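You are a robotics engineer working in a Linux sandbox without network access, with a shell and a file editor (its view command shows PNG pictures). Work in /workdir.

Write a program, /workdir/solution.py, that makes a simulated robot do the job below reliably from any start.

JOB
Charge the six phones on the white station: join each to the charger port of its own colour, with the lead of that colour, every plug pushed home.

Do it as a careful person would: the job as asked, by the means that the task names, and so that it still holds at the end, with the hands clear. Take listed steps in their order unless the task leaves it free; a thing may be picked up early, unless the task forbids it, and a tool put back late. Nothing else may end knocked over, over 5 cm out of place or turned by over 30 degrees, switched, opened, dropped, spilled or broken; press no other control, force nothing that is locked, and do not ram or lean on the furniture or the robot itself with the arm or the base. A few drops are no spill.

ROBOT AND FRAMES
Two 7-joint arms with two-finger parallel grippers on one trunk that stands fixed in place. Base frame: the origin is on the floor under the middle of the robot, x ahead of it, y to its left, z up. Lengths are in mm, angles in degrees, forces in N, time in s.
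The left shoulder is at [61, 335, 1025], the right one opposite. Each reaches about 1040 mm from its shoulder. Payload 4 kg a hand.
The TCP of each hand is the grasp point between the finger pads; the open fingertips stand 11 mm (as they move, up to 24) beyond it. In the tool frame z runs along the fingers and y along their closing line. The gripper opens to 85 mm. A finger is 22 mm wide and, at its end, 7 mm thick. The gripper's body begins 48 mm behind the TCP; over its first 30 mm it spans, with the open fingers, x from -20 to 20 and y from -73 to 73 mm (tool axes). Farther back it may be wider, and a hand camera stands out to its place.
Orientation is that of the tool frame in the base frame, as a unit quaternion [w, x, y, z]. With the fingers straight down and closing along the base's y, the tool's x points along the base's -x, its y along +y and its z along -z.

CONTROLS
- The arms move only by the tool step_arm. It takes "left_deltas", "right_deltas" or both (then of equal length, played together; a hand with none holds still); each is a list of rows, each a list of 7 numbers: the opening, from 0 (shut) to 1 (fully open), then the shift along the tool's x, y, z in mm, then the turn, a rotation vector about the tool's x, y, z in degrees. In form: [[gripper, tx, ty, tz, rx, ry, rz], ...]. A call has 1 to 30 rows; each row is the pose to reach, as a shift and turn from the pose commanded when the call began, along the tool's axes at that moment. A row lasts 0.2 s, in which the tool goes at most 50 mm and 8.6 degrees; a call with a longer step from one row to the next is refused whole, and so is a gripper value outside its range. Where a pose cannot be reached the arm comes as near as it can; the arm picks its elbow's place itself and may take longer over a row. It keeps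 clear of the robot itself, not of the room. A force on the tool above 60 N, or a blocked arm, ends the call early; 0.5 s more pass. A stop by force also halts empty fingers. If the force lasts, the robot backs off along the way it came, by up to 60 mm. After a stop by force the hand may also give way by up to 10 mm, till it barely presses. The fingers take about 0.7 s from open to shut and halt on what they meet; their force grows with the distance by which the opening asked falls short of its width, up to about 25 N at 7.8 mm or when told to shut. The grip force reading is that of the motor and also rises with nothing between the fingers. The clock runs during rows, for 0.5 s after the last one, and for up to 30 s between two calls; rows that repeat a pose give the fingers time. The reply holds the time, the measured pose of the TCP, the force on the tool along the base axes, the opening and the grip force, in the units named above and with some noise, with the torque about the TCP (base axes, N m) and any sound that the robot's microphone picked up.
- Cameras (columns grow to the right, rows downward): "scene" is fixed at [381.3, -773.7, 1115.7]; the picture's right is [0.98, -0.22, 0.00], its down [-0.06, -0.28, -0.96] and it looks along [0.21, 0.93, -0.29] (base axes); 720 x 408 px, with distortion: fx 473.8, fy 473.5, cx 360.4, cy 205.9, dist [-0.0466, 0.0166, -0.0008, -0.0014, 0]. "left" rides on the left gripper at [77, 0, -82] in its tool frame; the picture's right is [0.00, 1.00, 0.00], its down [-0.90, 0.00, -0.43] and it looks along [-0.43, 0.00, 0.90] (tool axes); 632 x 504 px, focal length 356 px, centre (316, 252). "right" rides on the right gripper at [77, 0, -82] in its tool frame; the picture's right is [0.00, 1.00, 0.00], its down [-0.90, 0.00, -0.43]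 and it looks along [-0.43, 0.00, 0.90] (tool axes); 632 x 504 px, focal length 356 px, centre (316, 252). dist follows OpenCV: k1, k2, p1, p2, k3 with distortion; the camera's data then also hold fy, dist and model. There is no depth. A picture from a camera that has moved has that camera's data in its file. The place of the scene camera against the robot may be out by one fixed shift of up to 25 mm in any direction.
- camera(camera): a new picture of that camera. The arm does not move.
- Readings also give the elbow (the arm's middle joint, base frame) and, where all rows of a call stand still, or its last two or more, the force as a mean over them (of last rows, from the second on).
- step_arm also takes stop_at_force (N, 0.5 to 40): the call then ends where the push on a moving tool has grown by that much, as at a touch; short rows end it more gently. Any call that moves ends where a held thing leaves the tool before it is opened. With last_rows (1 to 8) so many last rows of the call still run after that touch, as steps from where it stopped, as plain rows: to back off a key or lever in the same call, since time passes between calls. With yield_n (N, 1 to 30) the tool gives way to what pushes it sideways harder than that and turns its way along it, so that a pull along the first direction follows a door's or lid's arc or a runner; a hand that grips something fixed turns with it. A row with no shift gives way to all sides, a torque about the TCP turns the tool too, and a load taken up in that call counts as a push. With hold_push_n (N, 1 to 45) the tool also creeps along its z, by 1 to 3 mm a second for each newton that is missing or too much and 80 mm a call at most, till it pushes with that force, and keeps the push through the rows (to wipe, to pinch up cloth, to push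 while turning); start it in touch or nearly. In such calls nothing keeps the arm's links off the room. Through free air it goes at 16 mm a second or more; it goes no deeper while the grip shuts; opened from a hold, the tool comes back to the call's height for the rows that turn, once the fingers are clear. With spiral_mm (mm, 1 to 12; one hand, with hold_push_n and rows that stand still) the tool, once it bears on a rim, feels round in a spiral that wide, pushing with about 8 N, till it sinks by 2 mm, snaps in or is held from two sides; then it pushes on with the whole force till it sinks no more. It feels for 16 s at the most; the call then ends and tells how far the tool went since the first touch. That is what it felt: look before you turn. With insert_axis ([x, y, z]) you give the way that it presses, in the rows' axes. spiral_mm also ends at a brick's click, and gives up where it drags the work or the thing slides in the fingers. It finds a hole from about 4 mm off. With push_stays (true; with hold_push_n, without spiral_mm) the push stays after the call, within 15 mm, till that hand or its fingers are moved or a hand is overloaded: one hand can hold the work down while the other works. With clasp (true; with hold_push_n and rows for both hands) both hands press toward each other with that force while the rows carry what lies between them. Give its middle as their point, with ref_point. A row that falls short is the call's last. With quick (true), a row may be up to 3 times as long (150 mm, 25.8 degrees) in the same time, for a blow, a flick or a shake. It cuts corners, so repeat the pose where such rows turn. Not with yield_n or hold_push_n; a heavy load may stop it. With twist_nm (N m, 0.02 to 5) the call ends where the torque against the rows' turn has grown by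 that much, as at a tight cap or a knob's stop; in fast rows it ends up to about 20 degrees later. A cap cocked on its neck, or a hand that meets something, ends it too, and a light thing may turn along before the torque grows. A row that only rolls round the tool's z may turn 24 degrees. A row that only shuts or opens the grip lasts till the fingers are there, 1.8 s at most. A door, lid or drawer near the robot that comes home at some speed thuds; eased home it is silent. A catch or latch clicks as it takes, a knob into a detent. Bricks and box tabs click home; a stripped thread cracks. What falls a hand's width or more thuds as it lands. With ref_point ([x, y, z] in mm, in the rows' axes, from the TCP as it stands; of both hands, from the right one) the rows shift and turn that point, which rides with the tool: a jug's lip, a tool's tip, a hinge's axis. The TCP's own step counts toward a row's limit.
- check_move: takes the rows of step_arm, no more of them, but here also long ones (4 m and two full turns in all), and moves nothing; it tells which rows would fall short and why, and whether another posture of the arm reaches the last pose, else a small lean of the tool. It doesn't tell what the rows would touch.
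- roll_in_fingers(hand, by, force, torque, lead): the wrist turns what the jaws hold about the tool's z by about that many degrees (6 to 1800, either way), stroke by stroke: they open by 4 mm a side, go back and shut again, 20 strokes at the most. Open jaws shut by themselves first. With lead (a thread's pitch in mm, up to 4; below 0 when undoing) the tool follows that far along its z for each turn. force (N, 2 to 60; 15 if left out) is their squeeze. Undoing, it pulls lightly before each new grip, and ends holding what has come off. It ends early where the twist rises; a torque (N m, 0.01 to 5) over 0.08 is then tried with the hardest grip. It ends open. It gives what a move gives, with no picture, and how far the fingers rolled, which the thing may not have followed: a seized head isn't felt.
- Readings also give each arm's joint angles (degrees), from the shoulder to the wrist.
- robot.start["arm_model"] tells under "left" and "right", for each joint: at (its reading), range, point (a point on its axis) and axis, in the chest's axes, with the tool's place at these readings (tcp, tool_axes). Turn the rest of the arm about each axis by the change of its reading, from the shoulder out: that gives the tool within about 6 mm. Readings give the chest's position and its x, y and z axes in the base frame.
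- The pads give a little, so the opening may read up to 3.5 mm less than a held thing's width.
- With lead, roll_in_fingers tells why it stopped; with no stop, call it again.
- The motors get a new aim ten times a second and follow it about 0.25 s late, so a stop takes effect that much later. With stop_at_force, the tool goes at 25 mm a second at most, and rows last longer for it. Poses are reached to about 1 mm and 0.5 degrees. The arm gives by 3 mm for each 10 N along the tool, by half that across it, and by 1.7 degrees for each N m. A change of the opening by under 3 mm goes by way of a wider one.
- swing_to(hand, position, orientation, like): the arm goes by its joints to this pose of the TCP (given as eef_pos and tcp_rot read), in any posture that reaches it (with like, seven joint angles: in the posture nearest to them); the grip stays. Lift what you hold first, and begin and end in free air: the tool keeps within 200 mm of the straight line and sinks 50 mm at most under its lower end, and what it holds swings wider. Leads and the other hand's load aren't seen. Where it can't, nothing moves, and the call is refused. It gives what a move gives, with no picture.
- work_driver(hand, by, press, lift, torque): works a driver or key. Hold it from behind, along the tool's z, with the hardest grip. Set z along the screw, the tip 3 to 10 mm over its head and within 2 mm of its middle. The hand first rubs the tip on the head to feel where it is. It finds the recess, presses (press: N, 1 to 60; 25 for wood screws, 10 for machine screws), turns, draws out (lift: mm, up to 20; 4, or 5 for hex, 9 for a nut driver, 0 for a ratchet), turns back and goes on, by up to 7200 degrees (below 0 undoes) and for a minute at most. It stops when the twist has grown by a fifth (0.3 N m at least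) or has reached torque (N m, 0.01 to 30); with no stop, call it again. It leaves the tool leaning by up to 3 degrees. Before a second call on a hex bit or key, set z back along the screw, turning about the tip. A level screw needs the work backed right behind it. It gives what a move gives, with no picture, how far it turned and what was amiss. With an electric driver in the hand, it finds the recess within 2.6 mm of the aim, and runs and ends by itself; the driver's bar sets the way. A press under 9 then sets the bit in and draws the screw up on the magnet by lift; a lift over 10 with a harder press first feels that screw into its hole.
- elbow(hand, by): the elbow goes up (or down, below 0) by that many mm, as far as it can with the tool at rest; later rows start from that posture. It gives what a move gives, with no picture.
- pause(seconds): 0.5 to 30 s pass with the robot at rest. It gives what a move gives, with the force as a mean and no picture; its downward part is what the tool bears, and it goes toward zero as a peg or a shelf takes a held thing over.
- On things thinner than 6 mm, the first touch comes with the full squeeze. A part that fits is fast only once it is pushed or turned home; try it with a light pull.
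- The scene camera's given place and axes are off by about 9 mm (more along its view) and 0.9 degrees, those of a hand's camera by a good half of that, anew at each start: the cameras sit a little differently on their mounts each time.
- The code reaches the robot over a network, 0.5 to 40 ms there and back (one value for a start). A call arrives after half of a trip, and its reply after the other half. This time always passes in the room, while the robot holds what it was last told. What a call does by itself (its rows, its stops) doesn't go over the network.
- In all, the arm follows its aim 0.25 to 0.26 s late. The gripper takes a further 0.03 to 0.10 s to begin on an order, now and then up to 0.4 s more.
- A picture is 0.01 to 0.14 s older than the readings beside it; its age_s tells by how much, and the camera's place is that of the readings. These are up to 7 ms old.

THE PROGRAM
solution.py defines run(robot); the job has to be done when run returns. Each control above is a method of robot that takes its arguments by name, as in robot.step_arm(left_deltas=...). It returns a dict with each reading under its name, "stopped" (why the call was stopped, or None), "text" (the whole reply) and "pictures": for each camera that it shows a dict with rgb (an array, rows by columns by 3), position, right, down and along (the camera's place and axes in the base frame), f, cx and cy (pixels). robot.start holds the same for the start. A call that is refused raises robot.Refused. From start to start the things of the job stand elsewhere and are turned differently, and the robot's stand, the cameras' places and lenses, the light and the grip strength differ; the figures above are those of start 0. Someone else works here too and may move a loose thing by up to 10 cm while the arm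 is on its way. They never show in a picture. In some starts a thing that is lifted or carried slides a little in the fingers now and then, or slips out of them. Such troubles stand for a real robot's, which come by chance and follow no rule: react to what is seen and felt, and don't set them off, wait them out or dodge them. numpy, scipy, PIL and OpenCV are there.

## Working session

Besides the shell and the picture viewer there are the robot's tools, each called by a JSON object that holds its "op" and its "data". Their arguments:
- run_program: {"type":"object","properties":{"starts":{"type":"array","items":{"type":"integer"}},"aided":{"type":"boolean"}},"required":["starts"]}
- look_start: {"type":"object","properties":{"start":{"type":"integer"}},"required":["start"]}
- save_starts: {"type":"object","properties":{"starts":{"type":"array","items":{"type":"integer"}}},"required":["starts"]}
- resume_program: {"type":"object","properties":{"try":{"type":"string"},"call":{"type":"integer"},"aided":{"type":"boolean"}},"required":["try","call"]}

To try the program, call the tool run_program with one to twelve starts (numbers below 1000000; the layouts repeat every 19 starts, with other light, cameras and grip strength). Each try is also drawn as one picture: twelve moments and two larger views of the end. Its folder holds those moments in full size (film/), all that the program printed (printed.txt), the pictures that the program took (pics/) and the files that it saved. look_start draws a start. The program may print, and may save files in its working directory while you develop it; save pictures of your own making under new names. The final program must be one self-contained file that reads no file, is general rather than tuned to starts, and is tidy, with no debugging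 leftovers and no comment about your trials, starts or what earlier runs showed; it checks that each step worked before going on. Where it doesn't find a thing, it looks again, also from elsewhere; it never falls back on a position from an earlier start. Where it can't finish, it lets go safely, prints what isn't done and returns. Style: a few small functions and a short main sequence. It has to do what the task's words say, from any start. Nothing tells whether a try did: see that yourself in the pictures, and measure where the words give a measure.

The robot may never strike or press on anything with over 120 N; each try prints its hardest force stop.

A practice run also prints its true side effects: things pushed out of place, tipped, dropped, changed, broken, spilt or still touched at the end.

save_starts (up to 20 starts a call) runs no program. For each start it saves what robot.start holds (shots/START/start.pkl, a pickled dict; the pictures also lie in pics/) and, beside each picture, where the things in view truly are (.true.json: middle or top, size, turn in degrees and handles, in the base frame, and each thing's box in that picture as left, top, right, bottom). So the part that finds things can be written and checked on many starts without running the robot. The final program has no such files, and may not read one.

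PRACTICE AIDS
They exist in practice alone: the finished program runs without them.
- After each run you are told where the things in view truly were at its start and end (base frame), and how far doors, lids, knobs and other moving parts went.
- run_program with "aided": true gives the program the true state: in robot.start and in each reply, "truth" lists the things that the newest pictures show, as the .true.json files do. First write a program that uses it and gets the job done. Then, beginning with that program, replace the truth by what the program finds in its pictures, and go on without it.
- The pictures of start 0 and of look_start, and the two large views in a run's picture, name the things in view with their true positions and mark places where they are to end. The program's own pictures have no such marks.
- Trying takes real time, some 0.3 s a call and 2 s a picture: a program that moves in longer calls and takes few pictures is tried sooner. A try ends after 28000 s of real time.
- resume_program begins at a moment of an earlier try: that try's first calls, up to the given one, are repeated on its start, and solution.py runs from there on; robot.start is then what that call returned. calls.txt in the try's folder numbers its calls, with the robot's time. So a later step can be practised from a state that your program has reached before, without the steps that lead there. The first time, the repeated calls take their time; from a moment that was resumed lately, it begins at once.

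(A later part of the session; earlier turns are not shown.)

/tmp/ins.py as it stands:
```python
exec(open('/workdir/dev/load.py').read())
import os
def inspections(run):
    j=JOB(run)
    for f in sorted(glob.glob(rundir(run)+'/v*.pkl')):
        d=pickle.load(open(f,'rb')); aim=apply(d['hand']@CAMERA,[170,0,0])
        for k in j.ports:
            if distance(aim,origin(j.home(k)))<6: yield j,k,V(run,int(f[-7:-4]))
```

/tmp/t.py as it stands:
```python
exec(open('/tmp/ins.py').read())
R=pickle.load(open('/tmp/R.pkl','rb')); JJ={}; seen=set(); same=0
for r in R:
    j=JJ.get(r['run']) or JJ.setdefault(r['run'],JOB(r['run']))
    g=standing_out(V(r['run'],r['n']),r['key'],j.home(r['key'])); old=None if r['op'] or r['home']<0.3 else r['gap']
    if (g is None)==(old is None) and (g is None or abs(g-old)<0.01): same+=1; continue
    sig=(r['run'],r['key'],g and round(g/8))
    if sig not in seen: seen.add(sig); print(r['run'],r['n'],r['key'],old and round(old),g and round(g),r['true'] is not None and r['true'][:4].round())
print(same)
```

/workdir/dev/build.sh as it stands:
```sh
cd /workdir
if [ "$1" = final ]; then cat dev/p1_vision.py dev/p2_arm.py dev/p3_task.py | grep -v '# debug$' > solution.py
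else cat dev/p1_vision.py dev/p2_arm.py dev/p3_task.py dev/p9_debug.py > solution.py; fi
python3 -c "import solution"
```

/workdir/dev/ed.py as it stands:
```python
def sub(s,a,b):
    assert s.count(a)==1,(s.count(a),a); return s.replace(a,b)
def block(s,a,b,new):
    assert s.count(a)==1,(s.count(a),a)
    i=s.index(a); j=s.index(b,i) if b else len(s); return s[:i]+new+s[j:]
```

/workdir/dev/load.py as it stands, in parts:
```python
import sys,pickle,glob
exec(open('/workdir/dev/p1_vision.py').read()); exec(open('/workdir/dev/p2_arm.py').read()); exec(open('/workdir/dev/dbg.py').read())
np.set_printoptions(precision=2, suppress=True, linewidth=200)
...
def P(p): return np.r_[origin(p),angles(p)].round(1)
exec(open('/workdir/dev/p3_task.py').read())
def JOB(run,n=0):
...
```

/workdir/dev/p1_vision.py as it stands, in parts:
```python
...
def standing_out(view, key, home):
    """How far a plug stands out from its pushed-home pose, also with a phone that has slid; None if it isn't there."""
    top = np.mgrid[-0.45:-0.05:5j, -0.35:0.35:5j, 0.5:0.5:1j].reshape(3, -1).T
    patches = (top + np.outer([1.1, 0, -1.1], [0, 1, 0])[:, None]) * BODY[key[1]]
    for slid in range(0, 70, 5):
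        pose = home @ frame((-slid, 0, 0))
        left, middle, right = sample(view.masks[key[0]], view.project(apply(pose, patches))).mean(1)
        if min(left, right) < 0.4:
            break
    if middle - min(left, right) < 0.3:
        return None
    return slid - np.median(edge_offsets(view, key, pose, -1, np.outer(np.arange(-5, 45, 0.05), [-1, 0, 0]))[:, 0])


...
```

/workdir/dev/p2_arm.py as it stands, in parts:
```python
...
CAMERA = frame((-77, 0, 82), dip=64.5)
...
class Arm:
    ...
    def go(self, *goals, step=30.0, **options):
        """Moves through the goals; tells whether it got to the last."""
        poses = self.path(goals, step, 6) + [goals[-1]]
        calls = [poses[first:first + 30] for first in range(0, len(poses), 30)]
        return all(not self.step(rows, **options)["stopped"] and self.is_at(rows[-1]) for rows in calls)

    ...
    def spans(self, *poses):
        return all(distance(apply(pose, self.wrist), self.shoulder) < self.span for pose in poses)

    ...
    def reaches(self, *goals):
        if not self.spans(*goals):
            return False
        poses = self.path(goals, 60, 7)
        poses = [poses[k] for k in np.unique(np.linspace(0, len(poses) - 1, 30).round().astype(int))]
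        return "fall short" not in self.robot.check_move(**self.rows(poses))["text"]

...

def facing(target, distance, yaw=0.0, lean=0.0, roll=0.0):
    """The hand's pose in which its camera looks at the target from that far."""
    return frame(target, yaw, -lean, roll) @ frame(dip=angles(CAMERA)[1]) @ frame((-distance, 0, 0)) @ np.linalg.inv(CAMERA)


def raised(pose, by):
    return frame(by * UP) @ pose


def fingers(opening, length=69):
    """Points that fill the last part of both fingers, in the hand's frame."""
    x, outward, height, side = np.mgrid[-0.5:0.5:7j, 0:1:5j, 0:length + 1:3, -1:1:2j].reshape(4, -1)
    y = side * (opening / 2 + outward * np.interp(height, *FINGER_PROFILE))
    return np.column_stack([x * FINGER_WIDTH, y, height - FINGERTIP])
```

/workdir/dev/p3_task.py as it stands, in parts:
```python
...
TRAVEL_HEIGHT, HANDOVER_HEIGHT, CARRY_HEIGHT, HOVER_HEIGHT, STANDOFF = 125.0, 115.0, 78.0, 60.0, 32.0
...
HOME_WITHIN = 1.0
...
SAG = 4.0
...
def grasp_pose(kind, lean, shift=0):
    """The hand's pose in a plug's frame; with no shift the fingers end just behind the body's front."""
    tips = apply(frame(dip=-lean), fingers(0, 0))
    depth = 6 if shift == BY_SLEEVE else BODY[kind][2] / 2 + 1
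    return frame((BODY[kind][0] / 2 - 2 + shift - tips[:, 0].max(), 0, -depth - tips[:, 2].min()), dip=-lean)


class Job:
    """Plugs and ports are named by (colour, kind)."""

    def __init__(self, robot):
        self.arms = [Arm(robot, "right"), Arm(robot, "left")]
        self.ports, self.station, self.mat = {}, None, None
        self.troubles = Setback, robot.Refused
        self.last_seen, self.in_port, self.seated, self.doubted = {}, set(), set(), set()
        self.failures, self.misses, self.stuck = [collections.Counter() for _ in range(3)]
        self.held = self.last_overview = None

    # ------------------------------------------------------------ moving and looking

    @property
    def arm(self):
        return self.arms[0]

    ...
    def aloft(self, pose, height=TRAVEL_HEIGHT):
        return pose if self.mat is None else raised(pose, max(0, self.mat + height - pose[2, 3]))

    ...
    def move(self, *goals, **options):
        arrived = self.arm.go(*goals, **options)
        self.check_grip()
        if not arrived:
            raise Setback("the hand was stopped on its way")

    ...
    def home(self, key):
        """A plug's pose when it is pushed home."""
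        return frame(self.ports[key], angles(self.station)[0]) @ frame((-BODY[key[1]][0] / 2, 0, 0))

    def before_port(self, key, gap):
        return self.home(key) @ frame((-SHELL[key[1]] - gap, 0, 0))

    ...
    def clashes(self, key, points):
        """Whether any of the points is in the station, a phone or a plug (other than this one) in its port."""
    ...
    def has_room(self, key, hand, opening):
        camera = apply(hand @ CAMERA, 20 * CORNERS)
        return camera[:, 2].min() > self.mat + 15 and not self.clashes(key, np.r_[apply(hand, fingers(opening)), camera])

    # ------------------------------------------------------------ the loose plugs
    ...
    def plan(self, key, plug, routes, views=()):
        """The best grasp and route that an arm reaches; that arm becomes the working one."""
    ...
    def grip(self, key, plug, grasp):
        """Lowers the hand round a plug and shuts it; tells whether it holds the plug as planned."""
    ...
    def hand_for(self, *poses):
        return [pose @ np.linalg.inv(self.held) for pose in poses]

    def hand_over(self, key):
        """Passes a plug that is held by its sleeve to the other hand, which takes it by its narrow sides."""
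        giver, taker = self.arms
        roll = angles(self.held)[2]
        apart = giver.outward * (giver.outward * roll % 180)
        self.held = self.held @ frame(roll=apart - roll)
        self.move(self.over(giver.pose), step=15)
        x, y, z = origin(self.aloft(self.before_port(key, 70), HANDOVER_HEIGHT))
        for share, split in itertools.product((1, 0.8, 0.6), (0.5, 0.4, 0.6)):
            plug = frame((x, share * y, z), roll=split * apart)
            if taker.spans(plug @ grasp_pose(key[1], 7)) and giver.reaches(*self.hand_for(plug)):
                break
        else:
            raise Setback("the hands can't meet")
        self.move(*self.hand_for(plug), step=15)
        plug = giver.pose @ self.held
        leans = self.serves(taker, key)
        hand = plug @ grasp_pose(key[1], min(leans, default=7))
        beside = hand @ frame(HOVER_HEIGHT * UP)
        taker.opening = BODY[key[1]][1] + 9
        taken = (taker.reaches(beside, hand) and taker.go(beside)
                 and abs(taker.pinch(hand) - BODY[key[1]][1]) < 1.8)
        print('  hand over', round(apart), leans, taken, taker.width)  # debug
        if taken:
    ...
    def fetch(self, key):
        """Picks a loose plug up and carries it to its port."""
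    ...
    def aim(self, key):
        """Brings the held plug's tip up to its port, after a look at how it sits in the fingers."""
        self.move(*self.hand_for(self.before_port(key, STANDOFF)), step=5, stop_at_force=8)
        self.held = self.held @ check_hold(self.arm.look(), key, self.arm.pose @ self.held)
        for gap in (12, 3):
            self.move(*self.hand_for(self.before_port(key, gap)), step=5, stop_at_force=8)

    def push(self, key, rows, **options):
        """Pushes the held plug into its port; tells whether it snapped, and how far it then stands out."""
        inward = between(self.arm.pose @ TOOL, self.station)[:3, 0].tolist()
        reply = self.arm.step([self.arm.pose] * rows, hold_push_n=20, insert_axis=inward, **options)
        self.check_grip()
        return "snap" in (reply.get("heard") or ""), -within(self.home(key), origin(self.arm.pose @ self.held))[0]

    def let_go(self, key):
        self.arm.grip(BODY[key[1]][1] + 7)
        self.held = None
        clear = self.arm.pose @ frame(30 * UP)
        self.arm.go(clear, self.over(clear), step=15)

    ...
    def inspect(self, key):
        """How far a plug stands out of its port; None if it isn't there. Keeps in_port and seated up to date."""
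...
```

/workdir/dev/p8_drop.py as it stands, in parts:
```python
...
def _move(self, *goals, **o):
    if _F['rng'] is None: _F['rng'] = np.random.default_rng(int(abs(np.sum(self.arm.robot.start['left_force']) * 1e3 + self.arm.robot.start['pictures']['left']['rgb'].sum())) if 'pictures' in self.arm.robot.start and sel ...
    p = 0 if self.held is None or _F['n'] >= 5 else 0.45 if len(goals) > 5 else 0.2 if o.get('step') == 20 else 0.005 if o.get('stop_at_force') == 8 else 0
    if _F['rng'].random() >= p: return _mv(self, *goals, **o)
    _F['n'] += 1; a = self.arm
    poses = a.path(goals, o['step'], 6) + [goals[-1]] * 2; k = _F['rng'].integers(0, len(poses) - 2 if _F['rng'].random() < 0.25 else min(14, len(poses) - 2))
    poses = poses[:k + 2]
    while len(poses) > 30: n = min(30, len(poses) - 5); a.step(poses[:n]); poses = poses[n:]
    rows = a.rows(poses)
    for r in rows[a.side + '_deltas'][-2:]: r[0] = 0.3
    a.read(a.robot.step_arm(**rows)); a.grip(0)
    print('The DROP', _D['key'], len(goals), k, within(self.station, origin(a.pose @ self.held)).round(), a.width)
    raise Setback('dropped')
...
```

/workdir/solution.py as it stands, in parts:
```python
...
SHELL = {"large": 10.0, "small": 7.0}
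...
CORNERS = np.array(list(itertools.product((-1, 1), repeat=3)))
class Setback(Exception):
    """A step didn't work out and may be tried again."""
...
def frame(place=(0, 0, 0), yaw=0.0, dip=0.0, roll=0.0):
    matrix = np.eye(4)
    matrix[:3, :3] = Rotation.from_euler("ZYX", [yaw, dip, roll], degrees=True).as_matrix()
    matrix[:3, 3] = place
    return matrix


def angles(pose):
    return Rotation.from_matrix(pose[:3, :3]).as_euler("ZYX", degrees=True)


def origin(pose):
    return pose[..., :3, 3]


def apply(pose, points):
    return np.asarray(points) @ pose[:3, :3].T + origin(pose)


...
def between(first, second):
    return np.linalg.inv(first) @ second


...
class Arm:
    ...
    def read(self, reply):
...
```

```bash
cd /workdir; cat > /tmp/e.py <<'E'
exec(open('/workdir/dev/ed.py').read())
f='/workdir/dev/p1_vision.py'; s=open(f).read()
s=sub(s,'    if middle - min(left, right) < 0.3:','    if middle < max(0.3, min(left, right) + 0.15):')
open(f,'w').write(s)
E
python3 /tmp/e.py; python3 /tmp/t.py | grep -E "None|^[0-9]+$"; sh dev/build.sh final; awk 'length>120{print FNR": "$0}' solution.py; python3 -m pyflakes solution.py 2>&1 | head; wc -l solution.py; python3 - <<'E'
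import ast,re
s=open('/workdir/solution.py').read(); t=ast.parse(s)
for n in ast.walk(t):
    if isinstance(n,ast.FunctionDef):
        if len(re.findall(r'\b'+n.name+r'\b',s))<2: print('unused',n.name)
        if n.end_lineno-n.lineno>24: print('long',n.name,n.end_lineno-n.lineno+1)
for n in set(re.findall(r'\b[A-Z][A-Z_]+\b',s)):
    if len(re.findall(r'\b'+n+r'\b',s))<2: print('const',n)
E
sed -n '/def draw_out/,$p' solution.py
```

```text
17/129 148 ('pink', 'large') None 5 [-4. -0. -0.  4.]
23/191 122 ('red', 'small') 9 None [ -53. -167.  -48.  -60.]
23/196 240 ('red', 'small') -1 None [-87. -16. -44.  10.]
23/197 203 ('red', 'small') 22 None [ -88. -155.  -52.  -50.]
24/199 75 ('yellow', 'small') None 3 [-4.  0. -1.  1.]
24/200 169 ('red', 'small') 1 None [ -80. -198.  -53.   91.]
942
605:     return frame(target, yaw, -lean, roll) @ frame(dip=angles(CAMERA)[1]) @ frame((-distance, 0, 0)) @ np.linalg.inv(CAMERA)
781:         return camera[:, 2].min() > self.mat + 15 and not self.clashes(key, np.r_[apply(hand, fingers(opening)), camera])
938:             ways = [(grasp, [pose @ between(plug, grasp.hand) for pose in poses]) for grasp in (firm if route else grasps)]
python3.13: No module named pyflakes
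1194 solution.py
unused run
long hand_over 31
const TCP
    def draw_out(self, key):
        """Draws a plug that can't be made out or gripped into the open by its cable."""
        for (_, hand, goal), arm in itertools.product(self.cable_pulls(key), list(self.arms)):
            if arm.spans(hand, goal) and self.use(arm).reaches(hand @ frame(HOVER_HEIGHT * UP), hand, goal):
                self.hover(hand, CABLE_OPENING)
                if arm.pinch(hand) > 0.8:
                    arm.go(raised(hand, 15), goal, step=5, stop_at_force=3)
                    self.last_seen[key] = hand
                self.let_go(key)
                return

    def inspect(self, key):
        """How far a plug stands out of its port; None if it isn't there. Keeps in_port and seated up to date."""
        gaps = []
        for yaw in (0, 25, -25):
            view = self.look_from([facing(origin(self.home(key)), 170, yaw, lean) for lean in (5, 15, 25)])
            if view and (gap := standing_out(view, key, self.home(key))) is not None:
                gaps.append(gap)
                if max(gaps) < HOME_WITHIN:
                    break
        gap = statistics.median_low(gaps) if gaps else None
        if gap is None:
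            self.in_port.discard(key)
            self.doubted.add(key)
        if gap is None or gap > HOME_WITHIN:
            self.seated.discard(key)
        return gap

    def plug_in(self, key):
        gap = self.inspect(key) if key in self.in_port else None
        if gap is None:
            self.fetch(key)
            self.aim(key)
        else:
            plug = self.home(key) @ frame((-gap, 0, -SAG))
            self.grip(key, plug, self.plan(key, plug, [[plug]])[0])
        self.in_port.add(key)
        self.last_seen.pop(key, None)
        snapped, out = self.push(key, 3, spiral_mm=4)
        if not snapped and 0 < out < SHELL[key[1]] - 2:
            snapped, out = self.push(key, 12)
        if gap is None and not snapped and not -2.5 < out < SHELL[key[1]] - 2:
            self.in_port.remove(key)
            self.doubted.add(key)
            self.arm.go(*self.hand_for(self.before_port(key, STANDOFF)), step=8)
            raise Setback("it didn't find its port")
        if out < -6:  # the phone has slid back
            self.ports[key] = self.ports[key] - (out + 2) * self.station[:3, 0]
        self.let_go(key)
        if not (snapped or gap is not None and out < HOME_WITHIN):
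            raise Setback("it didn't snap home")
        self.seated.add(key)

    def unstick(self, key):
        """Changes something after tries in which the fingers didn't get hold of a plug."""
        del self.stuck[key]
        if key in self.in_port:
            self.in_port.remove(key)
            self.doubted.add(key)
        else:
            self.draw_out(key)

    def recover(self, key):
        """Leaves the hand empty and above everything after a setback."""
        self.failures[key] += 1
        if self.held is not None and key not in self.in_port:
            if not self.arm.empty:
                self.set_down(key)
            self.last_seen[key] = self.arm.pose @ self.held
        self.let_go(key)

    def limber_up(self):
        for arm in self.arms:
            if not arm.nimble and arm.go(arm.drawn_in(self.aloft(arm.pose, TRAVEL_HEIGHT + 60))):
                arm.take_posture()

    def work(self):
        """Plugs in all that isn't seated, as far as the tries allowed go."""
        while todo := [key for key in PLUGS if key not in self.seated and self.failures[key] < 2 * TRIES]:
            key = min(todo, key=self.urgency)
            try:
                self.limber_up()
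                if self.stuck[key] > 1:
                    self.unstick(key)
                self.stuck[key] += 1
                self.plug_in(key)
            except self.troubles as trouble:
                print(f"The {key[1]} {key[0]} plug: {trouble}.")
                self.recover(key)

    def verify(self):
        """Looks at every seated plug; tells whether they all still are."""
        before = sorted(self.seated, key=lambda key: self.along(self.home(key)))
        for key in before:
            with contextlib.suppress(*self.troubles):
                self.inspect(key)
        return len(self.seated) == len(before)

    def prepare(self):
        for arm in self.arms:
            arm.take_posture()
        self.survey()
        with contextlib.suppress(Setback):
            for view in filter(None, map(self.overview, (-180, 180))):
                self.note_plugs(view)

    def withdraw(self):
        self.arm.go(self.over(self.arm.pose), self.arm.rest)


def run(robot):
    job = Job(robot)
    try:
        job.prepare()
        for _ in range(3):
            job.work()
            if job.verify():
                break
    except job.troubles as trouble:
        print(f"Giving up: {trouble}.")
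    job.withdraw()
    left = [f"{kind} {colour} plug" for colour, kind in PLUGS if (colour, kind) not in job.seated]
    print("Not plugged in: " + ", ".join(left) + "." if left else "All twelve plugs are pushed home.")
```

```bash
cd /workdir; cat > /tmp/e.py <<'E'
exec(open('/workdir/dev/ed.py').read())
f='/workdir/dev/p2_arm.py'; s=open(f).read()
s=block(s,'def facing(','def raised(','''def facing(target, far, yaw=0.0, lean=0.0, roll=0.0):
    """The hand's pose in which its camera looks at the target from that far."""
    camera = frame(target, yaw, -lean, roll) @ frame(dip=angles(CAMERA)[1]) @ frame((-far, 0, 0))
    return camera @ np.linalg.inv(CAMERA)


''')
open(f,'w').write(s)
f='/workdir/dev/p3_task.py'; s=open(f).read()
s=sub(s,'''        camera = apply(hand @ CAMERA, 20 * CORNERS)
        return camera[:, 2].min() > self.mat + 15 and not self.clashes(key, np.r_[apply(hand, fingers(opening)), camera])
''','''        camera, jaws = apply(hand @ CAMERA, 20 * CORNERS), apply(hand, fingers(opening))
        return camera[:, 2].min() > self.mat + 15 and not self.clashes(key, np.r_[jaws, camera])
''')
s=sub(s,'''            ways = [(grasp, [pose @ between(plug, grasp.hand) for pose in poses]) for grasp in (firm if route else grasps)]
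''','''            ways = [(grasp, [pose @ between(plug, grasp.hand) for pose in poses])
                    for grasp in (firm if route else grasps)]
''')
s=sub(s,'''    def hand_over(self, key):
''','''    def meeting_pose(self, key, apart):
        """A pose of the held plug that both hands reach when they are rolled that far apart."""
        giver, taker = self.arms
        x, y, z = origin(self.aloft(self.before_port(key, 70), HANDOVER_HEIGHT))
        for share, split in itertools.product((1, 0.8, 0.6), (0.5, 0.4, 0.6)):
            plug = frame((x, share * y, z), roll=split * apart)
            if taker.spans(plug @ grasp_pose(key[1], 7)) and giver.reaches(*self.hand_for(plug)):
                return plug
        raise Setback("the hands can't meet")

    def hand_over(self, key):
''')
a=s.index('        x, y, z = origin(self.aloft',s.index('def hand_over')); b=s.index('        plug = giver.pose @ self.held')
s=s[:a]+'        self.move(*self.hand_for(self.meeting_pose(key, apart)), step=15)\n'+s[b:]
s=block(s,'    def plug_in(self, key):','    def unstick','''    def seat(self, key, half_in):
        """Pushes the held plug home and lets go of it."""
        self.in_port.add(key)
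        self.last_seen.pop(key, None)
        snapped, out = self.push(key, 3, spiral_mm=4)
        if not snapped and 0 < out < SHELL[key[1]] - 2:
            snapped, out = self.push(key, 12)
        print('  pushed', snapped, out.round(1))  # debug
        if not (half_in or snapped or -2.5 < out < SHELL[key[1]] - 2):
            self.in_port.remove(key)
            self.doubted.add(key)
            self.arm.go(*self.hand_for(self.before_port(key, STANDOFF)), step=8)
            raise Setback("it didn't find its port")
        if out < -6:  # its phone has slid back
            self.ports[key] = self.ports[key] - (out + 2) * self.station[:3, 0]
        self.let_go(key)
        if not (snapped or half_in and out < HOME_WITHIN):
            raise Setback("it didn't snap home")
        self.seated.add(key)

    # ------------------------------------------------------------ the course of the work

    def plug_in(self, key):
        gap = self.inspect(key) if key in self.in_port else None
        if gap is None:
            self.fetch(key)
            self.aim(key)
        else:
            plug = self.home(key) @ frame((-gap, 0, -SAG))
            self.grip(key, plug, self.plan(key, plug, [[plug]])[0])
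        self.seat(key, half_in=gap is not None)

''')
s=sub(s,'''    """Plugs and ports are named by (colour, kind)."""
''','''    """Plugs and ports are named by (colour, kind).

    A plug is `in_port` once it has been put into its port and `seated` once it is home; a `doubted` port is
    measured anew before it is used. `failures` counts a plug's failed tries, `misses` its failed grasps by
    their shift, and `stuck` its tries since the fingers last had hold of it.
    """
''')
open(f,'w').write(s)
E
python3 /tmp/e.py; sh dev/build.sh final; awk 'length>120{print FNR": "$0}' solution.py; sed -n '/def meeting_pose/,/def fetch/p' solution.py; for p in 1_vision 2_arm 3_task; do cp dev/p$p.py dev/p${p%%_*}_v25.py; done; sh dev/build.sh; sed -i "s/_F\['n'\] >= 5/_F['n'] >= 3/" dev/p8_drop.py; cat dev/p8_drop.py >> solution.py
```

```text
    def meeting_pose(self, key, apart):
        """A pose of the held plug that both hands reach when they are rolled that far apart."""
        giver, taker = self.arms
        x, y, z = origin(self.aloft(self.before_port(key, 70), HANDOVER_HEIGHT))
        for share, split in itertools.product((1, 0.8, 0.6), (0.5, 0.4, 0.6)):
            plug = frame((x, share * y, z), roll=split * apart)
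            if taker.spans(plug @ grasp_pose(key[1], 7)) and giver.reaches(*self.hand_for(plug)):
                return plug
        raise Setback("the hands can't meet")

    def hand_over(self, key):
        """Passes a plug that is held by its sleeve to the other hand, which takes it by its narrow sides."""
        giver, taker = self.arms
        roll = angles(self.held)[2]
        apart = giver.outward * (giver.outward * roll % 180)
        self.held = self.held @ frame(roll=apart - roll)
        self.move(self.over(giver.pose), step=15)
        self.move(*self.hand_for(self.meeting_pose(key, apart)), step=15)
        plug = giver.pose @ self.held
        leans = self.serves(taker, key)
        hand = plug @ grasp_pose(key[1], min(leans, default=7))
        beside = hand @ frame(HOVER_HEIGHT * UP)
        taker.opening = BODY[key[1]][1] + 9
        taken = (taker.reaches(beside, hand) and taker.go(beside)
                 and abs(taker.pinch(hand) - BODY[key[1]][1]) < 1.8)
        if taken:
            self.held = taker.in_fingers(plug)
            self.arms.reverse()
        idle = self.arms[1]
        idle.grip(BODY[key[1]][1] + 9)
        idle.go(idle.pose @ frame(HOVER_HEIGHT * UP), idle.rest, step=20)
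        if not (taken and leans):
            raise Setback("the other hand couldn't take it to its port")
        self.move(*self.hand_for(self.aloft(self.before_port(key, STANDOFF), CARRY_HEIGHT)), step=15)

    def fetch(self, key):
```

{"op": "run_program", "data": {"starts": [209,210,211,212,213,214,215,216,217,218,220,222], "aided": true}}

```text
start 209: the program ran to its end; ended at 896 s after 488 calls; force stops 0; side effects: none; picture: runs/025_start209/film.png
truly, at the start (base frame, mm): red lead middle [633.0, -112.0, 770.0]; large red plug middle [614.0, -18.0, 772.0], turned 0.0 degrees; small red plug middle [654.0, -22.0, 771.0], turned 0.0 degrees; yellow lead middle [561.0, -325.0, 770.0]; large yellow plug middle [541.0, -231.0, 772.0], turned 0.0 degrees; small yellow plug middle [581.0, -235.0, 771.0], turned 0.0 degrees; blue lead middle [634.0, 100.0, 770.0]; large blue plug middle [615.0, 195.0, 772.0], turned 0.0 degrees; small blue plug middle [655.0, 191.0, 771.0], turned 0.0 degrees; pink lead middle [562.0, 101.0, 770.0]; large pink plug middle [543.0, 195.0, 772.0], turned 0.0 degrees; small pink plug middle [583.0, 191.0, 771.0], turned 0.0 degrees; purple lead middle [633.0, -325.0, 770.0]; large purple plug middle [613.0, -231.0, 772.0], turned 0.0 degrees; small purple plug middle [653.0, -235.0, 771.0], turned 0.0 degrees; orange lead middle [562.0, -112.0, 770.0]
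truly, at the end (base frame, mm): red lead middle [628.0, 83.0, 790.0]; large red plug middle [676.0, 10.0, 788.0], turned -91.0 degrees; small red plug middle [701.0, 127.0, 824.0], turned -90.0 degrees; yellow lead middle [624.0, 41.0, 790.0]; large yellow plug middle [677.0, 77.0, 788.0], turned -90.0 degrees; small yellow plug middle [701.0, 40.0, 823.0], turned -91.0 degrees; blue lead middle [605.0, -93.0, 795.0]; large blue plug middle [676.0, -126.0, 789.0], turned -91.0 degrees; small blue plug middle [700.0, -50.0, 823.0], turned -89.0 degrees; pink lead middle [611.0, -107.0, 797.0]; large pink plug middle [676.0, -59.0, 788.0], turned -90.0 degrees; small pink plug middle [700.0, -138.0, 824.0], turned 90.0 degrees; purple lead middle [608.0, -244.0, 808.0]; large purple plug middle [675.0, -264.0, 788.0], turned -88.0 degrees; small purple plug middle [700.0, -225.0, 823.0], turned -90.0 degrees; orange lead middle [615.0, -248.0, 818.0]
3 drops 0 setbacks ['All twelve plugs are pushed home.\n'] real 2509 sim 895.8 pics 88

start 210: the program ran to its end; ended at 1052 s after 570 calls; force stops 0; side effects: none; picture: runs/025_start210/film.png
truly, at the start (base frame, mm): red lead middle [645.0, -50.0, 770.0]; large red plug middle [625.0, 44.0, 772.0], turned 0.0 degrees; small red plug middle [665.0, 41.0, 771.0], turned 0.0 degrees; yellow lead middle [573.0, -263.0, 770.0]; large yellow plug middle [553.0, -169.0, 772.0], turned 0.0 degrees; small yellow plug middle [593.0, -172.0, 771.0], turned 0.0 degrees; blue lead middle [645.0, 163.0, 770.0]; large blue plug middle [625.0, 257.0, 772.0], turned 0.0 degrees; small blue plug middle [665.0, 254.0, 771.0], turned 0.0 degrees; pink lead middle [573.0, 163.0, 770.0]; large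 pink plug middle [553.0, 257.0, 772.0], turned 0.0 degrees; small pink plug middle [593.0, 254.0, 771.0], turned 0.0 degrees; purple lead middle [645.0, -263.0, 770.0]; large purple plug middle [625.0, -169.0, 772.0], turned 0.0 degrees; small purple plug middle [665.0, -172.0, 771.0], turned 0.0 degrees; orange lead middle [573.0, -50.0, 770.0]
truly, at the end (base frame, mm): red lead middle [627.0, 144.0, 788.0]; large red plug middle [687.0, 72.0, 788.0], turned -92.0 degrees; small red plug middle [711.0, 189.0, 823.0], turned -89.0 degrees; yellow lead middle [632.0, 114.0, 790.0]; large yellow plug middle [687.0, 140.0, 788.0], turned -91.0 degrees; small yellow plug middle [711.0, 102.0, 824.0], turned -91.0 degrees; blue lead middle [624.0, -6.0, 791.0]; large blue plug middle [687.0, -64.0, 789.0], turned -91.0 degrees; small blue plug middle [711.0, 13.0, 823.0], turned -90.0 degrees; pink lead middle [624.0, -57.0, 794.0]; large pink plug middle [687.0, 3.0, 788.0], turned -89.0 degrees; small pink plug middle [711.0, -74.0, 824.0], turned -90.0 degrees; purple lead middle [614.0, -181.0, 791.0]; large purple plug middle [687.0, -200.0, 788.0], turned -89.0 degrees; small purple plug middle [711.0, -162.0, 823.0], turned -90.0 degrees; orange lead middle [628.0, -195.0, 798.0]
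2 drops 5 setbacks ['All twelve plugs are pushed home.\n'] real 2533 sim 1051.6 pics 116

start 211: the program ran to its end; ended at 927 s after 498 calls; force stops 0; side effects: none; picture: runs/025_start211/film.png
truly, at the start (base frame, mm): red lead middle [585.0, -113.0, 770.0]; large red plug middle [564.0, -19.0, 772.0], turned 0.0 degrees; small red plug middle [604.0, -22.0, 771.0], turned 0.0 degrees; yellow lead middle [514.0, -327.0, 770.0]; large yellow plug middle [494.0, -233.0, 772.0], turned 0.0 degrees; small yellow plug middle [534.0, -236.0, 771.0], turned 0.0 degrees; blue lead middle [583.0, 99.0, 770.0]; large blue plug middle [563.0, 194.0, 772.0], turned 0.0 degrees; small blue plug middle [603.0, 191.0, 771.0], turned 0.0 degrees; pink lead middle [511.0, 99.0, 770.0]; large pink plug middle [491.0, 193.0, 772.0], turned 0.0 degrees; small pink plug middle [531.0, 190.0, 771.0], turned 0.0 degrees; purple lead middle [586.0, -326.0, 770.0]; large purple plug middle [566.0, -232.0, 772.0], turned 0.0 degrees; small purple plug middle [606.0, -235.0, 771.0], turned 0.0 degrees; orange lead middle [513.0, -114.0, 770.0]
truly, at the end (base frame, mm): red lead middle [580.0, 77.0, 789.0]; large red plug middle [627.0, 8.0, 788.0], turned -89.0 degrees; small red plug middle [650.0, 127.0, 823.0], turned -89.0 degrees; yellow lead middle [574.0, 36.0, 787.0]; large yellow plug middle [626.0, 76.0, 788.0], turned -89.0 degrees; small yellow plug middle [651.0, 39.0, 823.0], turned -90.0 degrees; blue lead middle [578.0, -98.0, 795.0]; large blue plug middle [628.0, -127.0, 789.0], turned 91.0 degrees; small blue plug middle [652.0, -50.0, 823.0], turned -89.0 degrees; pink lead middle [558.0, -103.0, 799.0]; large pink plug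 middle [628.0, -60.0, 788.0], turned -90.0 degrees; small pink plug middle [653.0, -138.0, 824.0], turned -90.0 degrees; purple lead middle [556.0, -244.0, 791.0]; large purple plug middle [630.0, -263.0, 788.0], turned -89.0 degrees; small purple plug middle [653.0, -225.0, 823.0], turned -89.0 degrees; orange lead middle [570.0, -259.0, 798.0]
3 drops 1 setbacks ['All twelve plugs are pushed home.\n'] real 2513 sim 927.0 pics 92

start 212: the program ran to its end; ended at 914 s after 471 calls; force stops 0; side effects: none; picture: runs/025_start212/film.png
truly, at the start (base frame, mm): red lead middle [636.0, -110.0, 770.0]; large red plug middle [615.0, -16.0, 772.0], turned 1.0 degrees; small red plug middle [655.0, -19.0, 771.0], turned 1.0 degrees; yellow lead middle [566.0, -324.0, 770.0]; large yellow plug middle [545.0, -230.0, 772.0], turned 1.0 degrees; small yellow plug middle [585.0, -233.0, 771.0], turned 1.0 degrees; blue lead middle [634.0, 103.0, 770.0]; large blue plug middle [613.0, 197.0, 772.0], turned 1.0 degrees; small blue plug middle [653.0, 194.0, 771.0], turned 1.0 degrees; pink lead middle [562.0, 102.0, 770.0]; large pink plug middle [541.0, 196.0, 772.0], turned 1.0 degrees; small pink plug middle [581.0, 193.0, 771.0], turned 1.0 degrees; purple lead middle [638.0, -323.0, 770.0]; large purple plug middle [617.0, -229.0, 772.0], turned 1.0 degrees; small purple plug middle [657.0, -232.0, 771.0], turned 1.0 degrees; orange lead middle [564.0, -111.0, 770.0]
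truly, at the end (base frame, mm): red lead middle [616.0, 85.0, 789.0]; large red plug middle [677.0, 13.0, 788.0], turned -91.0 degrees; small red plug middle [700.0, 130.0, 823.0], turned -88.0 degrees; yellow lead middle [603.0, 43.0, 790.0]; large yellow plug middle [677.0, 81.0, 788.0], turned -90.0 degrees; small yellow plug middle [701.0, 43.0, 823.0], turned -89.0 degrees; blue lead middle [613.0, -87.0, 792.0]; large pink plug middle [678.0, -56.0, 788.0], turned -89.0 degrees; small pink plug middle [703.0, -133.0, 824.0], turned -89.0 degrees; purple lead middle [610.0, -224.0, 789.0]; large purple plug middle [680.0, -259.0, 788.0], turned -91.0 degrees; small purple plug middle [703.0, -221.0, 823.0], turned -89.0 degrees; orange lead middle [619.0, -256.0, 814.0]; large orange plug middle [679.0, -192.0, 788.0], turned 91.0 degrees; small orange plug middle [704.0, -309.0, 823.0], turned -91.0 degrees; booster volt dial middle [565.0, 489.0, 778.0], turned to 0.0 degrees (shut 0.0, open 270.0)
truly, parts that move: booster volt dial turns from 0 (shut) to 270 (open) degrees: 0 at the start, 0 to 0 on the way, 0 at the end
3 drops 0 setbacks ['All twelve plugs are pushed home.\n'] real 2402 sim 913.8 pics 93

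start 213: the program ran to its end; ended at 922 s after 489 calls; force stops 0; side effects: none; picture: runs/025_start213/film.png
truly, at the start (base frame, mm): red lead middle [629.0, -15.0, 770.0]; large red plug middle [610.0, 79.0, 772.0], turned 0.0 degrees; small red plug middle [650.0, 76.0, 771.0], turned 0.0 degrees; yellow lead middle [558.0, -228.0, 770.0]; large yellow plug middle [537.0, -134.0, 772.0], turned 0.0 degrees; small yellow plug middle [577.0, -137.0, 771.0], turned 0.0 degrees; blue lead middle [630.0, 198.0, 770.0]; large blue plug middle [610.0, 292.0, 772.0], turned 0.0 degrees; small blue plug middle [650.0, 289.0, 771.0], turned 0.0 degrees; pink lead middle [558.0, 198.0, 770.0]; large pink plug middle [538.0, 292.0, 772.0], turned 0.0 degrees; small pink plug middle [578.0, 289.0, 771.0], turned 0.0 degrees; purple lead middle [630.0, -228.0, 770.0]; large purple plug middle [609.0, -134.0, 772.0], turned 0.0 degrees; small purple plug middle [649.0, -137.0, 771.0], turned 0.0 degrees; orange lead middle [558.0, -15.0, 770.0]
truly, at the end (base frame, mm): red lead middle [612.0, 182.0, 789.0]; large red plug middle [672.0, 108.0, 788.0], turned -93.0 degrees; small red plug middle [697.0, 225.0, 823.0], turned -90.0 degrees; yellow lead middle [618.0, 146.0, 791.0]; large yellow plug middle [672.0, 176.0, 788.0], turned -94.0 degrees; small yellow plug middle [697.0, 136.0, 823.0], turned -90.0 degrees; blue lead middle [605.0, 8.0, 790.0]; large blue plug middle [672.0, -29.0, 789.0], turned -90.0 degrees; small blue plug middle [696.0, 48.0, 823.0], turned -89.0 degrees; pink lead middle [611.0, 4.0, 799.0]; large pink plug middle [673.0, 39.0, 788.0], turned -90.0 degrees; small pink plug middle [696.0, -40.0,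 824.0], turned -89.0 degrees; purple lead middle [604.0, -144.0, 807.0]; large purple plug middle [672.0, -166.0, 788.0], turned -89.0 degrees; small purple plug middle [696.0, -127.0, 823.0], turned -90.0 degrees; orange lead middle [609.0, -153.0, 814.0]
3 drops 1 setbacks ['All twelve plugs are pushed home.\n'] real 2408 sim 922.0 pics 91

start 214: the program ran to its end; ended at 1181 s after 601 calls; force stops 0; side effects: none; picture: runs/025_start214/film.png
truly, at the start (base frame, mm): red lead middle [645.0, 0.0, 770.0]; large red plug middle [625.0, 94.0, 772.0], turned 0.0 degrees; small red plug middle [665.0, 91.0, 771.0], turned 0.0 degrees; yellow lead middle [573.0, -213.0, 770.0]; large yellow plug middle [553.0, -119.0, 772.0], turned 0.0 degrees; small yellow plug middle [593.0, -122.0, 771.0], turned 0.0 degrees; blue lead middle [645.0, 213.0, 770.0]; large blue plug middle [625.0, 307.0, 772.0], turned 0.0 degrees; small blue plug middle [665.0, 304.0, 771.0], turned 0.0 degrees; pink lead middle [573.0, 213.0, 770.0]; large pink plug middle [553.0, 307.0, 772.0], turned 0.0 degrees; small pink plug middle [593.0, 304.0, 771.0], turned 0.0 degrees; purple lead middle [645.0, -213.0, 770.0]; large purple plug middle [625.0, -119.0, 772.0], turned 0.0 degrees; small purple plug middle [665.0, -122.0, 771.0], turned 0.0 degrees; orange lead middle [573.0, 0.0, 770.0]
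truly, at the end (base frame, mm): red lead middle [641.0, 191.0, 789.0]; large red plug middle [687.0, 122.0, 788.0], turned -91.0 degrees; small red plug middle [711.0, 240.0, 823.0], turned -90.0 degrees; yellow lead middle [635.0, 151.0, 788.0]; large yellow plug middle [687.0, 189.0, 788.0], turned -89.0 degrees; small yellow plug middle [712.0, 152.0, 823.0], turned -91.0 degrees; blue lead middle [664.0, 2.0, 796.0]; large blue plug middle [687.0, -14.0, 788.0], turned 90.0 degrees; small blue plug middle [711.0, 64.0, 824.0], turned -89.0 degrees; pink lead middle [621.0, 15.0, 806.0]; large pink plug middle [687.0, 54.0, 788.0], turned -91.0 degrees; small pink plug middle [711.0, -24.0, 824.0], turned -90.0 degrees; purple lead middle [620.0, -109.0, 788.0]; large purple plug middle [687.0, -150.0, 788.0], turned -91.0 degrees; small purple plug middle [711.0, -112.0, 823.0], turned -90.0 degrees; orange lead middle [631.0, -153.0, 797.0]
3 drops 4 setbacks ['All twelve plugs are pushed home.\n'] real 2840 sim 1181.1 pics 119

start 215: the program ran to its end; ended at 780 s after 454 calls; force stops 0; side effects: none; picture: runs/025_start215/film.png
truly, at the start (base frame, mm): red lead middle [535.0, -172.0, 770.0]; large red plug middle [515.0, -78.0, 772.0], turned 0.0 degrees; small red plug middle [555.0, -82.0, 771.0], turned 0.0 degrees; yellow lead middle [463.0, -385.0, 770.0]; large yellow plug middle [443.0, -291.0, 772.0], turned 0.0 degrees; small yellow plug middle [483.0, -294.0, 771.0], turned 0.0 degrees; blue lead middle [535.0, 40.0, 770.0]; large blue plug middle [515.0, 135.0, 772.0], turned 0.0 degrees; small blue plug middle [555.0, 131.0, 771.0], turned 0.0 degrees; pink lead middle [463.0, 40.0, 770.0]; large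 pink plug middle [443.0, 135.0, 772.0], turned 0.0 degrees; small pink plug middle [483.0, 132.0, 771.0], turned 0.0 degrees; purple lead middle [535.0, -385.0, 770.0]; large purple plug middle [515.0, -291.0, 772.0], turned 0.0 degrees; small purple plug middle [555.0, -295.0, 771.0], turned 0.0 degrees; orange lead middle [463.0, -172.0, 770.0]
truly, at the end (base frame, mm): red lead middle [520.0, 19.0, 787.0]; large red plug middle [577.0, -50.0, 788.0], turned -91.0 degrees; small red plug middle [601.0, 68.0, 823.0], turned -90.0 degrees; yellow lead middle [528.0, -12.0, 790.0]; large yellow plug middle [577.0, 17.0, 788.0], turned -89.0 degrees; small yellow plug middle [601.0, -20.0, 823.0], turned -91.0 degrees; blue lead middle [523.0, -152.0, 786.0]; large blue plug middle [577.0, -186.0, 789.0], turned 90.0 degrees; small blue plug middle [601.0, -108.0, 823.0], turned -89.0 degrees; pink lead middle [514.0, -157.0, 801.0]; large pink plug middle [577.0, -118.0, 788.0], turned -91.0 degrees; small pink plug middle [601.0, -196.0, 824.0], turned -90.0 degrees; purple lead middle [503.0, -304.0, 793.0]; large purple plug middle [577.0, -322.0, 788.0], turned -89.0 degrees; small purple plug middle [601.0, -285.0, 823.0], turned -90.0 degrees; orange lead middle [516.0, -318.0, 799.0]
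2 drops 0 setbacks ['All twelve plugs are pushed home.\n'] real 2114 sim 779.6 pics 85

start 216: the program ran to its end; ended at 731 s after 403 calls; force stops 0; side effects: none; picture: runs/025_start216/film.png
truly, at the start (base frame, mm): red lead middle [539.0, -118.0, 770.0]; large red plug middle [518.0, -24.0, 772.0], turned 1.0 degrees; small red plug middle [558.0, -27.0, 771.0], turned 1.0 degrees; yellow lead middle [470.0, -332.0, 770.0]; large yellow plug middle [449.0, -238.0, 772.0], turned 1.0 degrees; small yellow plug middle [489.0, -241.0, 771.0], turned 1.0 degrees; blue lead middle [537.0, 95.0, 770.0]; large blue plug middle [516.0, 189.0, 772.0], turned 1.0 degrees; small blue plug middle [556.0, 186.0, 771.0], turned 1.0 degrees; pink lead middle [465.0, 94.0, 770.0]; large pink plug middle [444.0, 188.0, 772.0], turned 1.0 degrees; small pink plug middle [484.0, 185.0, 771.0], turned 1.0 degrees; purple lead middle [542.0, -331.0, 770.0]; large purple plug middle [521.0, -237.0, 772.0], turned 1.0 degrees; small purple plug middle [561.0, -240.0, 771.0], turned 1.0 degrees; orange lead middle [468.0, -119.0, 770.0]
truly, at the end (base frame, mm): red lead middle [519.0, 76.0, 788.0]; large red plug middle [580.0, 5.0, 788.0], turned -90.0 degrees; small red plug middle [603.0, 122.0, 823.0], turned -88.0 degrees; yellow lead middle [528.0, 35.0, 790.0]; large yellow plug middle [579.0, 73.0, 788.0], turned -89.0 degrees; small yellow plug middle [604.0, 35.0, 823.0], turned -91.0 degrees; blue lead middle [514.0, -94.0, 790.0]; large blue plug middle [582.0, -132.0, 789.0], turned -90.0 degrees; small blue plug middle [605.0, -53.0, 823.0], turned -89.0 degrees; pink lead middle [518.0, -98.0, 805.0]; large pink plug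 middle [581.0, -64.0, 788.0], turned -89.0 degrees; small pink plug middle [606.0, -141.0, 824.0], turned -90.0 degrees; purple lead middle [511.0, -251.0, 789.0]; large purple plug middle [583.0, -267.0, 788.0], turned -90.0 degrees; small purple plug middle [607.0, -229.0, 823.0], turned -89.0 degrees; orange lead middle [525.0, -267.0, 800.0]
1 drops 0 setbacks ['All twelve plugs are pushed home.\n'] real 1975 sim 730.8 pics 82

start 217: the program ran to its end; ended at 778 s after 406 calls; force stops 0; side effects: none; picture: runs/025_start217/film.png
truly, at the start (base frame, mm): red lead middle [545.0, 50.0, 770.0]; large red plug middle [525.0, 144.0, 772.0], turned 0.0 degrees; small red plug middle [565.0, 141.0, 771.0], turned 0.0 degrees; yellow lead middle [473.0, -163.0, 770.0]; large yellow plug middle [453.0, -69.0, 772.0], turned 0.0 degrees; small yellow plug middle [493.0, -72.0, 771.0], turned 0.0 degrees; blue lead middle [545.0, 263.0, 770.0]; large blue plug middle [525.0, 357.0, 772.0], turned 0.0 degrees; small blue plug middle [565.0, 354.0, 771.0], turned 0.0 degrees; pink lead middle [473.0, 263.0, 770.0]; large pink plug middle [453.0, 357.0, 772.0], turned 0.0 degrees; small pink plug middle [493.0, 354.0, 771.0], turned 0.0 degrees; purple lead middle [545.0, -163.0, 770.0]; large purple plug middle [525.0, -69.0, 772.0], turned 0.0 degrees; small purple plug middle [565.0, -72.0, 771.0], turned 0.0 degrees; orange lead middle [473.0, 50.0, 770.0]
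truly, at the end (base frame, mm): red lead middle [527.0, 245.0, 789.0]; large red plug middle [587.0, 172.0, 788.0], turned -92.0 degrees; small red plug middle [612.0, 289.0, 823.0], turned -89.0 degrees; yellow lead middle [534.0, 220.0, 792.0]; large yellow plug middle [587.0, 240.0, 788.0], turned -92.0 degrees; small yellow plug middle [612.0, 202.0, 823.0], turned -91.0 degrees; blue lead middle [521.0, 76.0, 789.0]; large blue plug middle [587.0, 36.0, 789.0], turned -90.0 degrees; small blue plug middle [612.0, 114.0, 823.0], turned -89.0 degrees; pink lead middle [533.0, 75.0, 804.0]; large pink plug middle [587.0, 104.0, 788.0], turned -90.0 degrees; small pink plug middle [612.0, 26.0, 824.0], turned -90.0 degrees; purple lead middle [514.0, -80.0, 791.0]; large purple plug middle [587.0, -100.0, 788.0], turned -90.0 degrees; small purple plug middle [611.0, -63.0, 823.0], turned -90.0 degrees; orange lead middle [528.0, -94.0, 798.0]
1 drops 0 setbacks ['All twelve plugs are pushed home.\n'] real 1978 sim 778.0 pics 82

start 218: the program ran to its end; ended at 2303 s after 1418 calls; force stops 0; side effects: none; picture: runs/025_start218/film.png
truly, at the start (base frame, mm): red lead middle [630.0, 24.0, 770.0]; large red plug middle [611.0, 118.0, 772.0], turned 0.0 degrees; small red plug middle [651.0, 115.0, 771.0], turned 0.0 degrees; yellow lead middle [558.0, -189.0, 770.0]; large yellow plug middle [538.0, -95.0, 772.0], turned 0.0 degrees; small yellow plug middle [578.0, -98.0, 771.0], turned 0.0 degrees; blue lead middle [631.0, 237.0, 770.0]; large blue plug middle [611.0, 331.0, 772.0], turned 0.0 degrees; small blue plug middle [651.0, 328.0, 771.0], turned 0.0 degrees; pink lead middle [559.0, 237.0, 770.0]; large pink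 plug middle [539.0, 331.0, 772.0], turned 0.0 degrees; small pink plug middle [579.0, 328.0, 771.0], turned 0.0 degrees; purple lead middle [630.0, -189.0, 770.0]; large purple plug middle [610.0, -95.0, 772.0], turned 0.0 degrees; small purple plug middle [650.0, -98.0, 771.0], turned 0.0 degrees; orange lead middle [559.0, 24.0, 770.0]
truly, at the end (base frame, mm): red lead middle [616.0, 218.0, 787.0]; large red plug middle [674.0, 146.0, 788.0], turned -91.0 degrees; small red plug middle [698.0, 265.0, 823.0], turned -90.0 degrees; yellow lead middle [620.0, 181.0, 789.0]; large yellow plug middle [674.0, 214.0, 788.0], turned -89.0 degrees; small yellow plug middle [698.0, 177.0, 823.0], turned -91.0 degrees; blue lead middle [595.0, 53.0, 794.0]; large blue plug middle [673.0, 11.0, 788.0], turned 88.0 degrees; small blue plug middle [576.0, 182.0, 777.0], turned -1.0 degrees; pink lead middle [609.0, 27.0, 799.0]; large pink plug middle [673.0, 77.0, 787.0], turned -87.0 degrees; small pink plug middle [697.0, -2.0, 824.0], turned -89.0 degrees; purple lead middle [599.0, -107.0, 792.0]; large purple plug middle [673.0, -126.0, 788.0], turned -90.0 degrees; small purple plug middle [697.0, -88.0, 823.0], turned -90.0 degrees; orange lead middle [612.0, -120.0, 798.0]
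3 drops 19 setbacks ['Not plugged in: small blue plug, large pink plug.\n'] real 4782 sim 2303.0 pics 335

start 220: the program ran to its end; ended at 2845 s after 1697 calls; force stops 0; side effects: none; picture: runs/025_start220/film.png
truly, at the start (base frame, mm): red lead middle [645.0, -150.0, 770.0]; large red plug middle [625.0, -56.0, 772.0], turned 0.0 degrees; small red plug middle [665.0, -59.0, 771.0], turned 0.0 degrees; yellow lead middle [573.0, -363.0, 770.0]; large yellow plug middle [553.0, -269.0, 772.0], turned 0.0 degrees; small yellow plug middle [593.0, -272.0, 771.0], turned 0.0 degrees; blue lead middle [645.0, 63.0, 770.0]; large blue plug middle [625.0, 157.0, 772.0], turned 0.0 degrees; small blue plug middle [665.0, 154.0, 771.0], turned 0.0 degrees; pink lead middle [573.0, 63.0, 770.0]; large pink plug middle [553.0, 157.0, 772.0], turned 0.0 degrees; small pink plug middle [593.0, 154.0, 771.0], turned 0.0 degrees; purple lead middle [645.0, -363.0, 770.0]; large purple plug middle [625.0, -269.0, 772.0], turned 0.0 degrees; small purple plug middle [665.0, -272.0, 771.0], turned 0.0 degrees; orange lead middle [573.0, -150.0, 770.0]
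truly, at the end (base frame, mm): red lead middle [624.0, 47.0, 793.0]; large red plug middle [688.0, -28.0, 788.0], turned -89.0 degrees; small red plug middle [712.0, 89.0, 823.0], turned 91.0 degrees; yellow lead middle [633.0, -8.0, 797.0]; large yellow plug middle [688.0, 40.0, 788.0], turned -91.0 degrees; small yellow plug middle [712.0, 3.0, 824.0], turned -90.0 degrees; blue lead middle [629.0, -98.0, 791.0]; large blue plug middle [688.0, -164.0, 788.0], turned -91.0 degrees; small blue plug middle [712.0, -87.0, 823.0], turned -89.0 degrees; pink lead middle [620.0, -151.0, 796.0]; large pink plug middle [688.0, -97.0, 787.0], turned -87.0 degrees; small pink plug middle [712.0, -173.0, 824.0], turned -91.0 degrees; purple lead middle [620.0, -259.0, 790.0]; large purple plug middle [685.0, -300.0, 788.0], turned -90.0 degrees; small purple plug middle [712.0, -262.0, 823.0], turned -90.0 degrees; orange lead middle [630.0, -296.0, 798.0]
3 drops 26 setbacks ['All twelve plugs are pushed home.\n'] real 5774 sim 2844.5 pics 369

start 222: the program ran to its end; ended at 1210 s after 628 calls; force stops 0; side effects: none; picture: runs/025_start222/film.png
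truly, at the start (base frame, mm): red lead middle [595.0, -100.0, 770.0]; large red plug middle [575.0, -6.0, 772.0], turned 0.0 degrees; small red plug middle [615.0, -9.0, 771.0], turned 0.0 degrees; yellow lead middle [523.0, -313.0, 770.0]; large yellow plug middle [503.0, -219.0, 772.0], turned 0.0 degrees; small yellow plug middle [543.0, -222.0, 771.0], turned 0.0 degrees; blue lead middle [595.0, 113.0, 770.0]; large blue plug middle [575.0, 207.0, 772.0], turned 0.0 degrees; small blue plug middle [615.0, 204.0, 771.0], turned 0.0 degrees; pink lead middle [523.0, 113.0, 770.0]; large pink plug middle [503.0, 207.0, 772.0], turned 0.0 degrees; small pink plug middle [543.0, 204.0, 771.0], turned 0.0 degrees; purple lead middle [595.0, -313.0, 770.0]; large purple plug middle [575.0, -219.0, 772.0], turned 0.0 degrees; small purple plug middle [615.0, -222.0, 771.0], turned 0.0 degrees; orange lead middle [523.0, -100.0, 770.0]
truly, at the end (base frame, mm): red lead middle [587.0, 70.0, 791.0]; large red plug middle [637.0, 23.0, 788.0], turned -94.0 degrees; small red plug middle [662.0, 140.0, 823.0], turned -89.0 degrees; yellow lead middle [617.0, 57.0, 801.0]; large yellow plug middle [636.0, 89.0, 788.0], turned -88.0 degrees; small yellow plug middle [662.0, 51.0, 824.0], turned -90.0 degrees; blue lead middle [572.0, -76.0, 791.0]; large blue plug middle [637.0, -114.0, 789.0], turned -91.0 degrees; small blue plug middle [662.0, -37.0, 823.0], turned -90.0 degrees; pink lead middle [580.0, -75.0, 800.0]; large pink plug middle [638.0, -47.0, 788.0], turned -89.0 degrees; small pink plug middle [662.0, -125.0, 824.0], turned -90.0 degrees; purple lead middle [568.0, -228.0, 805.0]; large purple plug middle [637.0, -250.0, 788.0], turned -89.0 degrees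; small purple plug middle [662.0, -212.0, 823.0], turned -90.0 degrees; orange lead middle [574.0, -238.0, 811.0]
3 drops 7 setbacks ['All twelve plugs are pushed home.\n'] real 2998 sim 1210.2 pics 125
```

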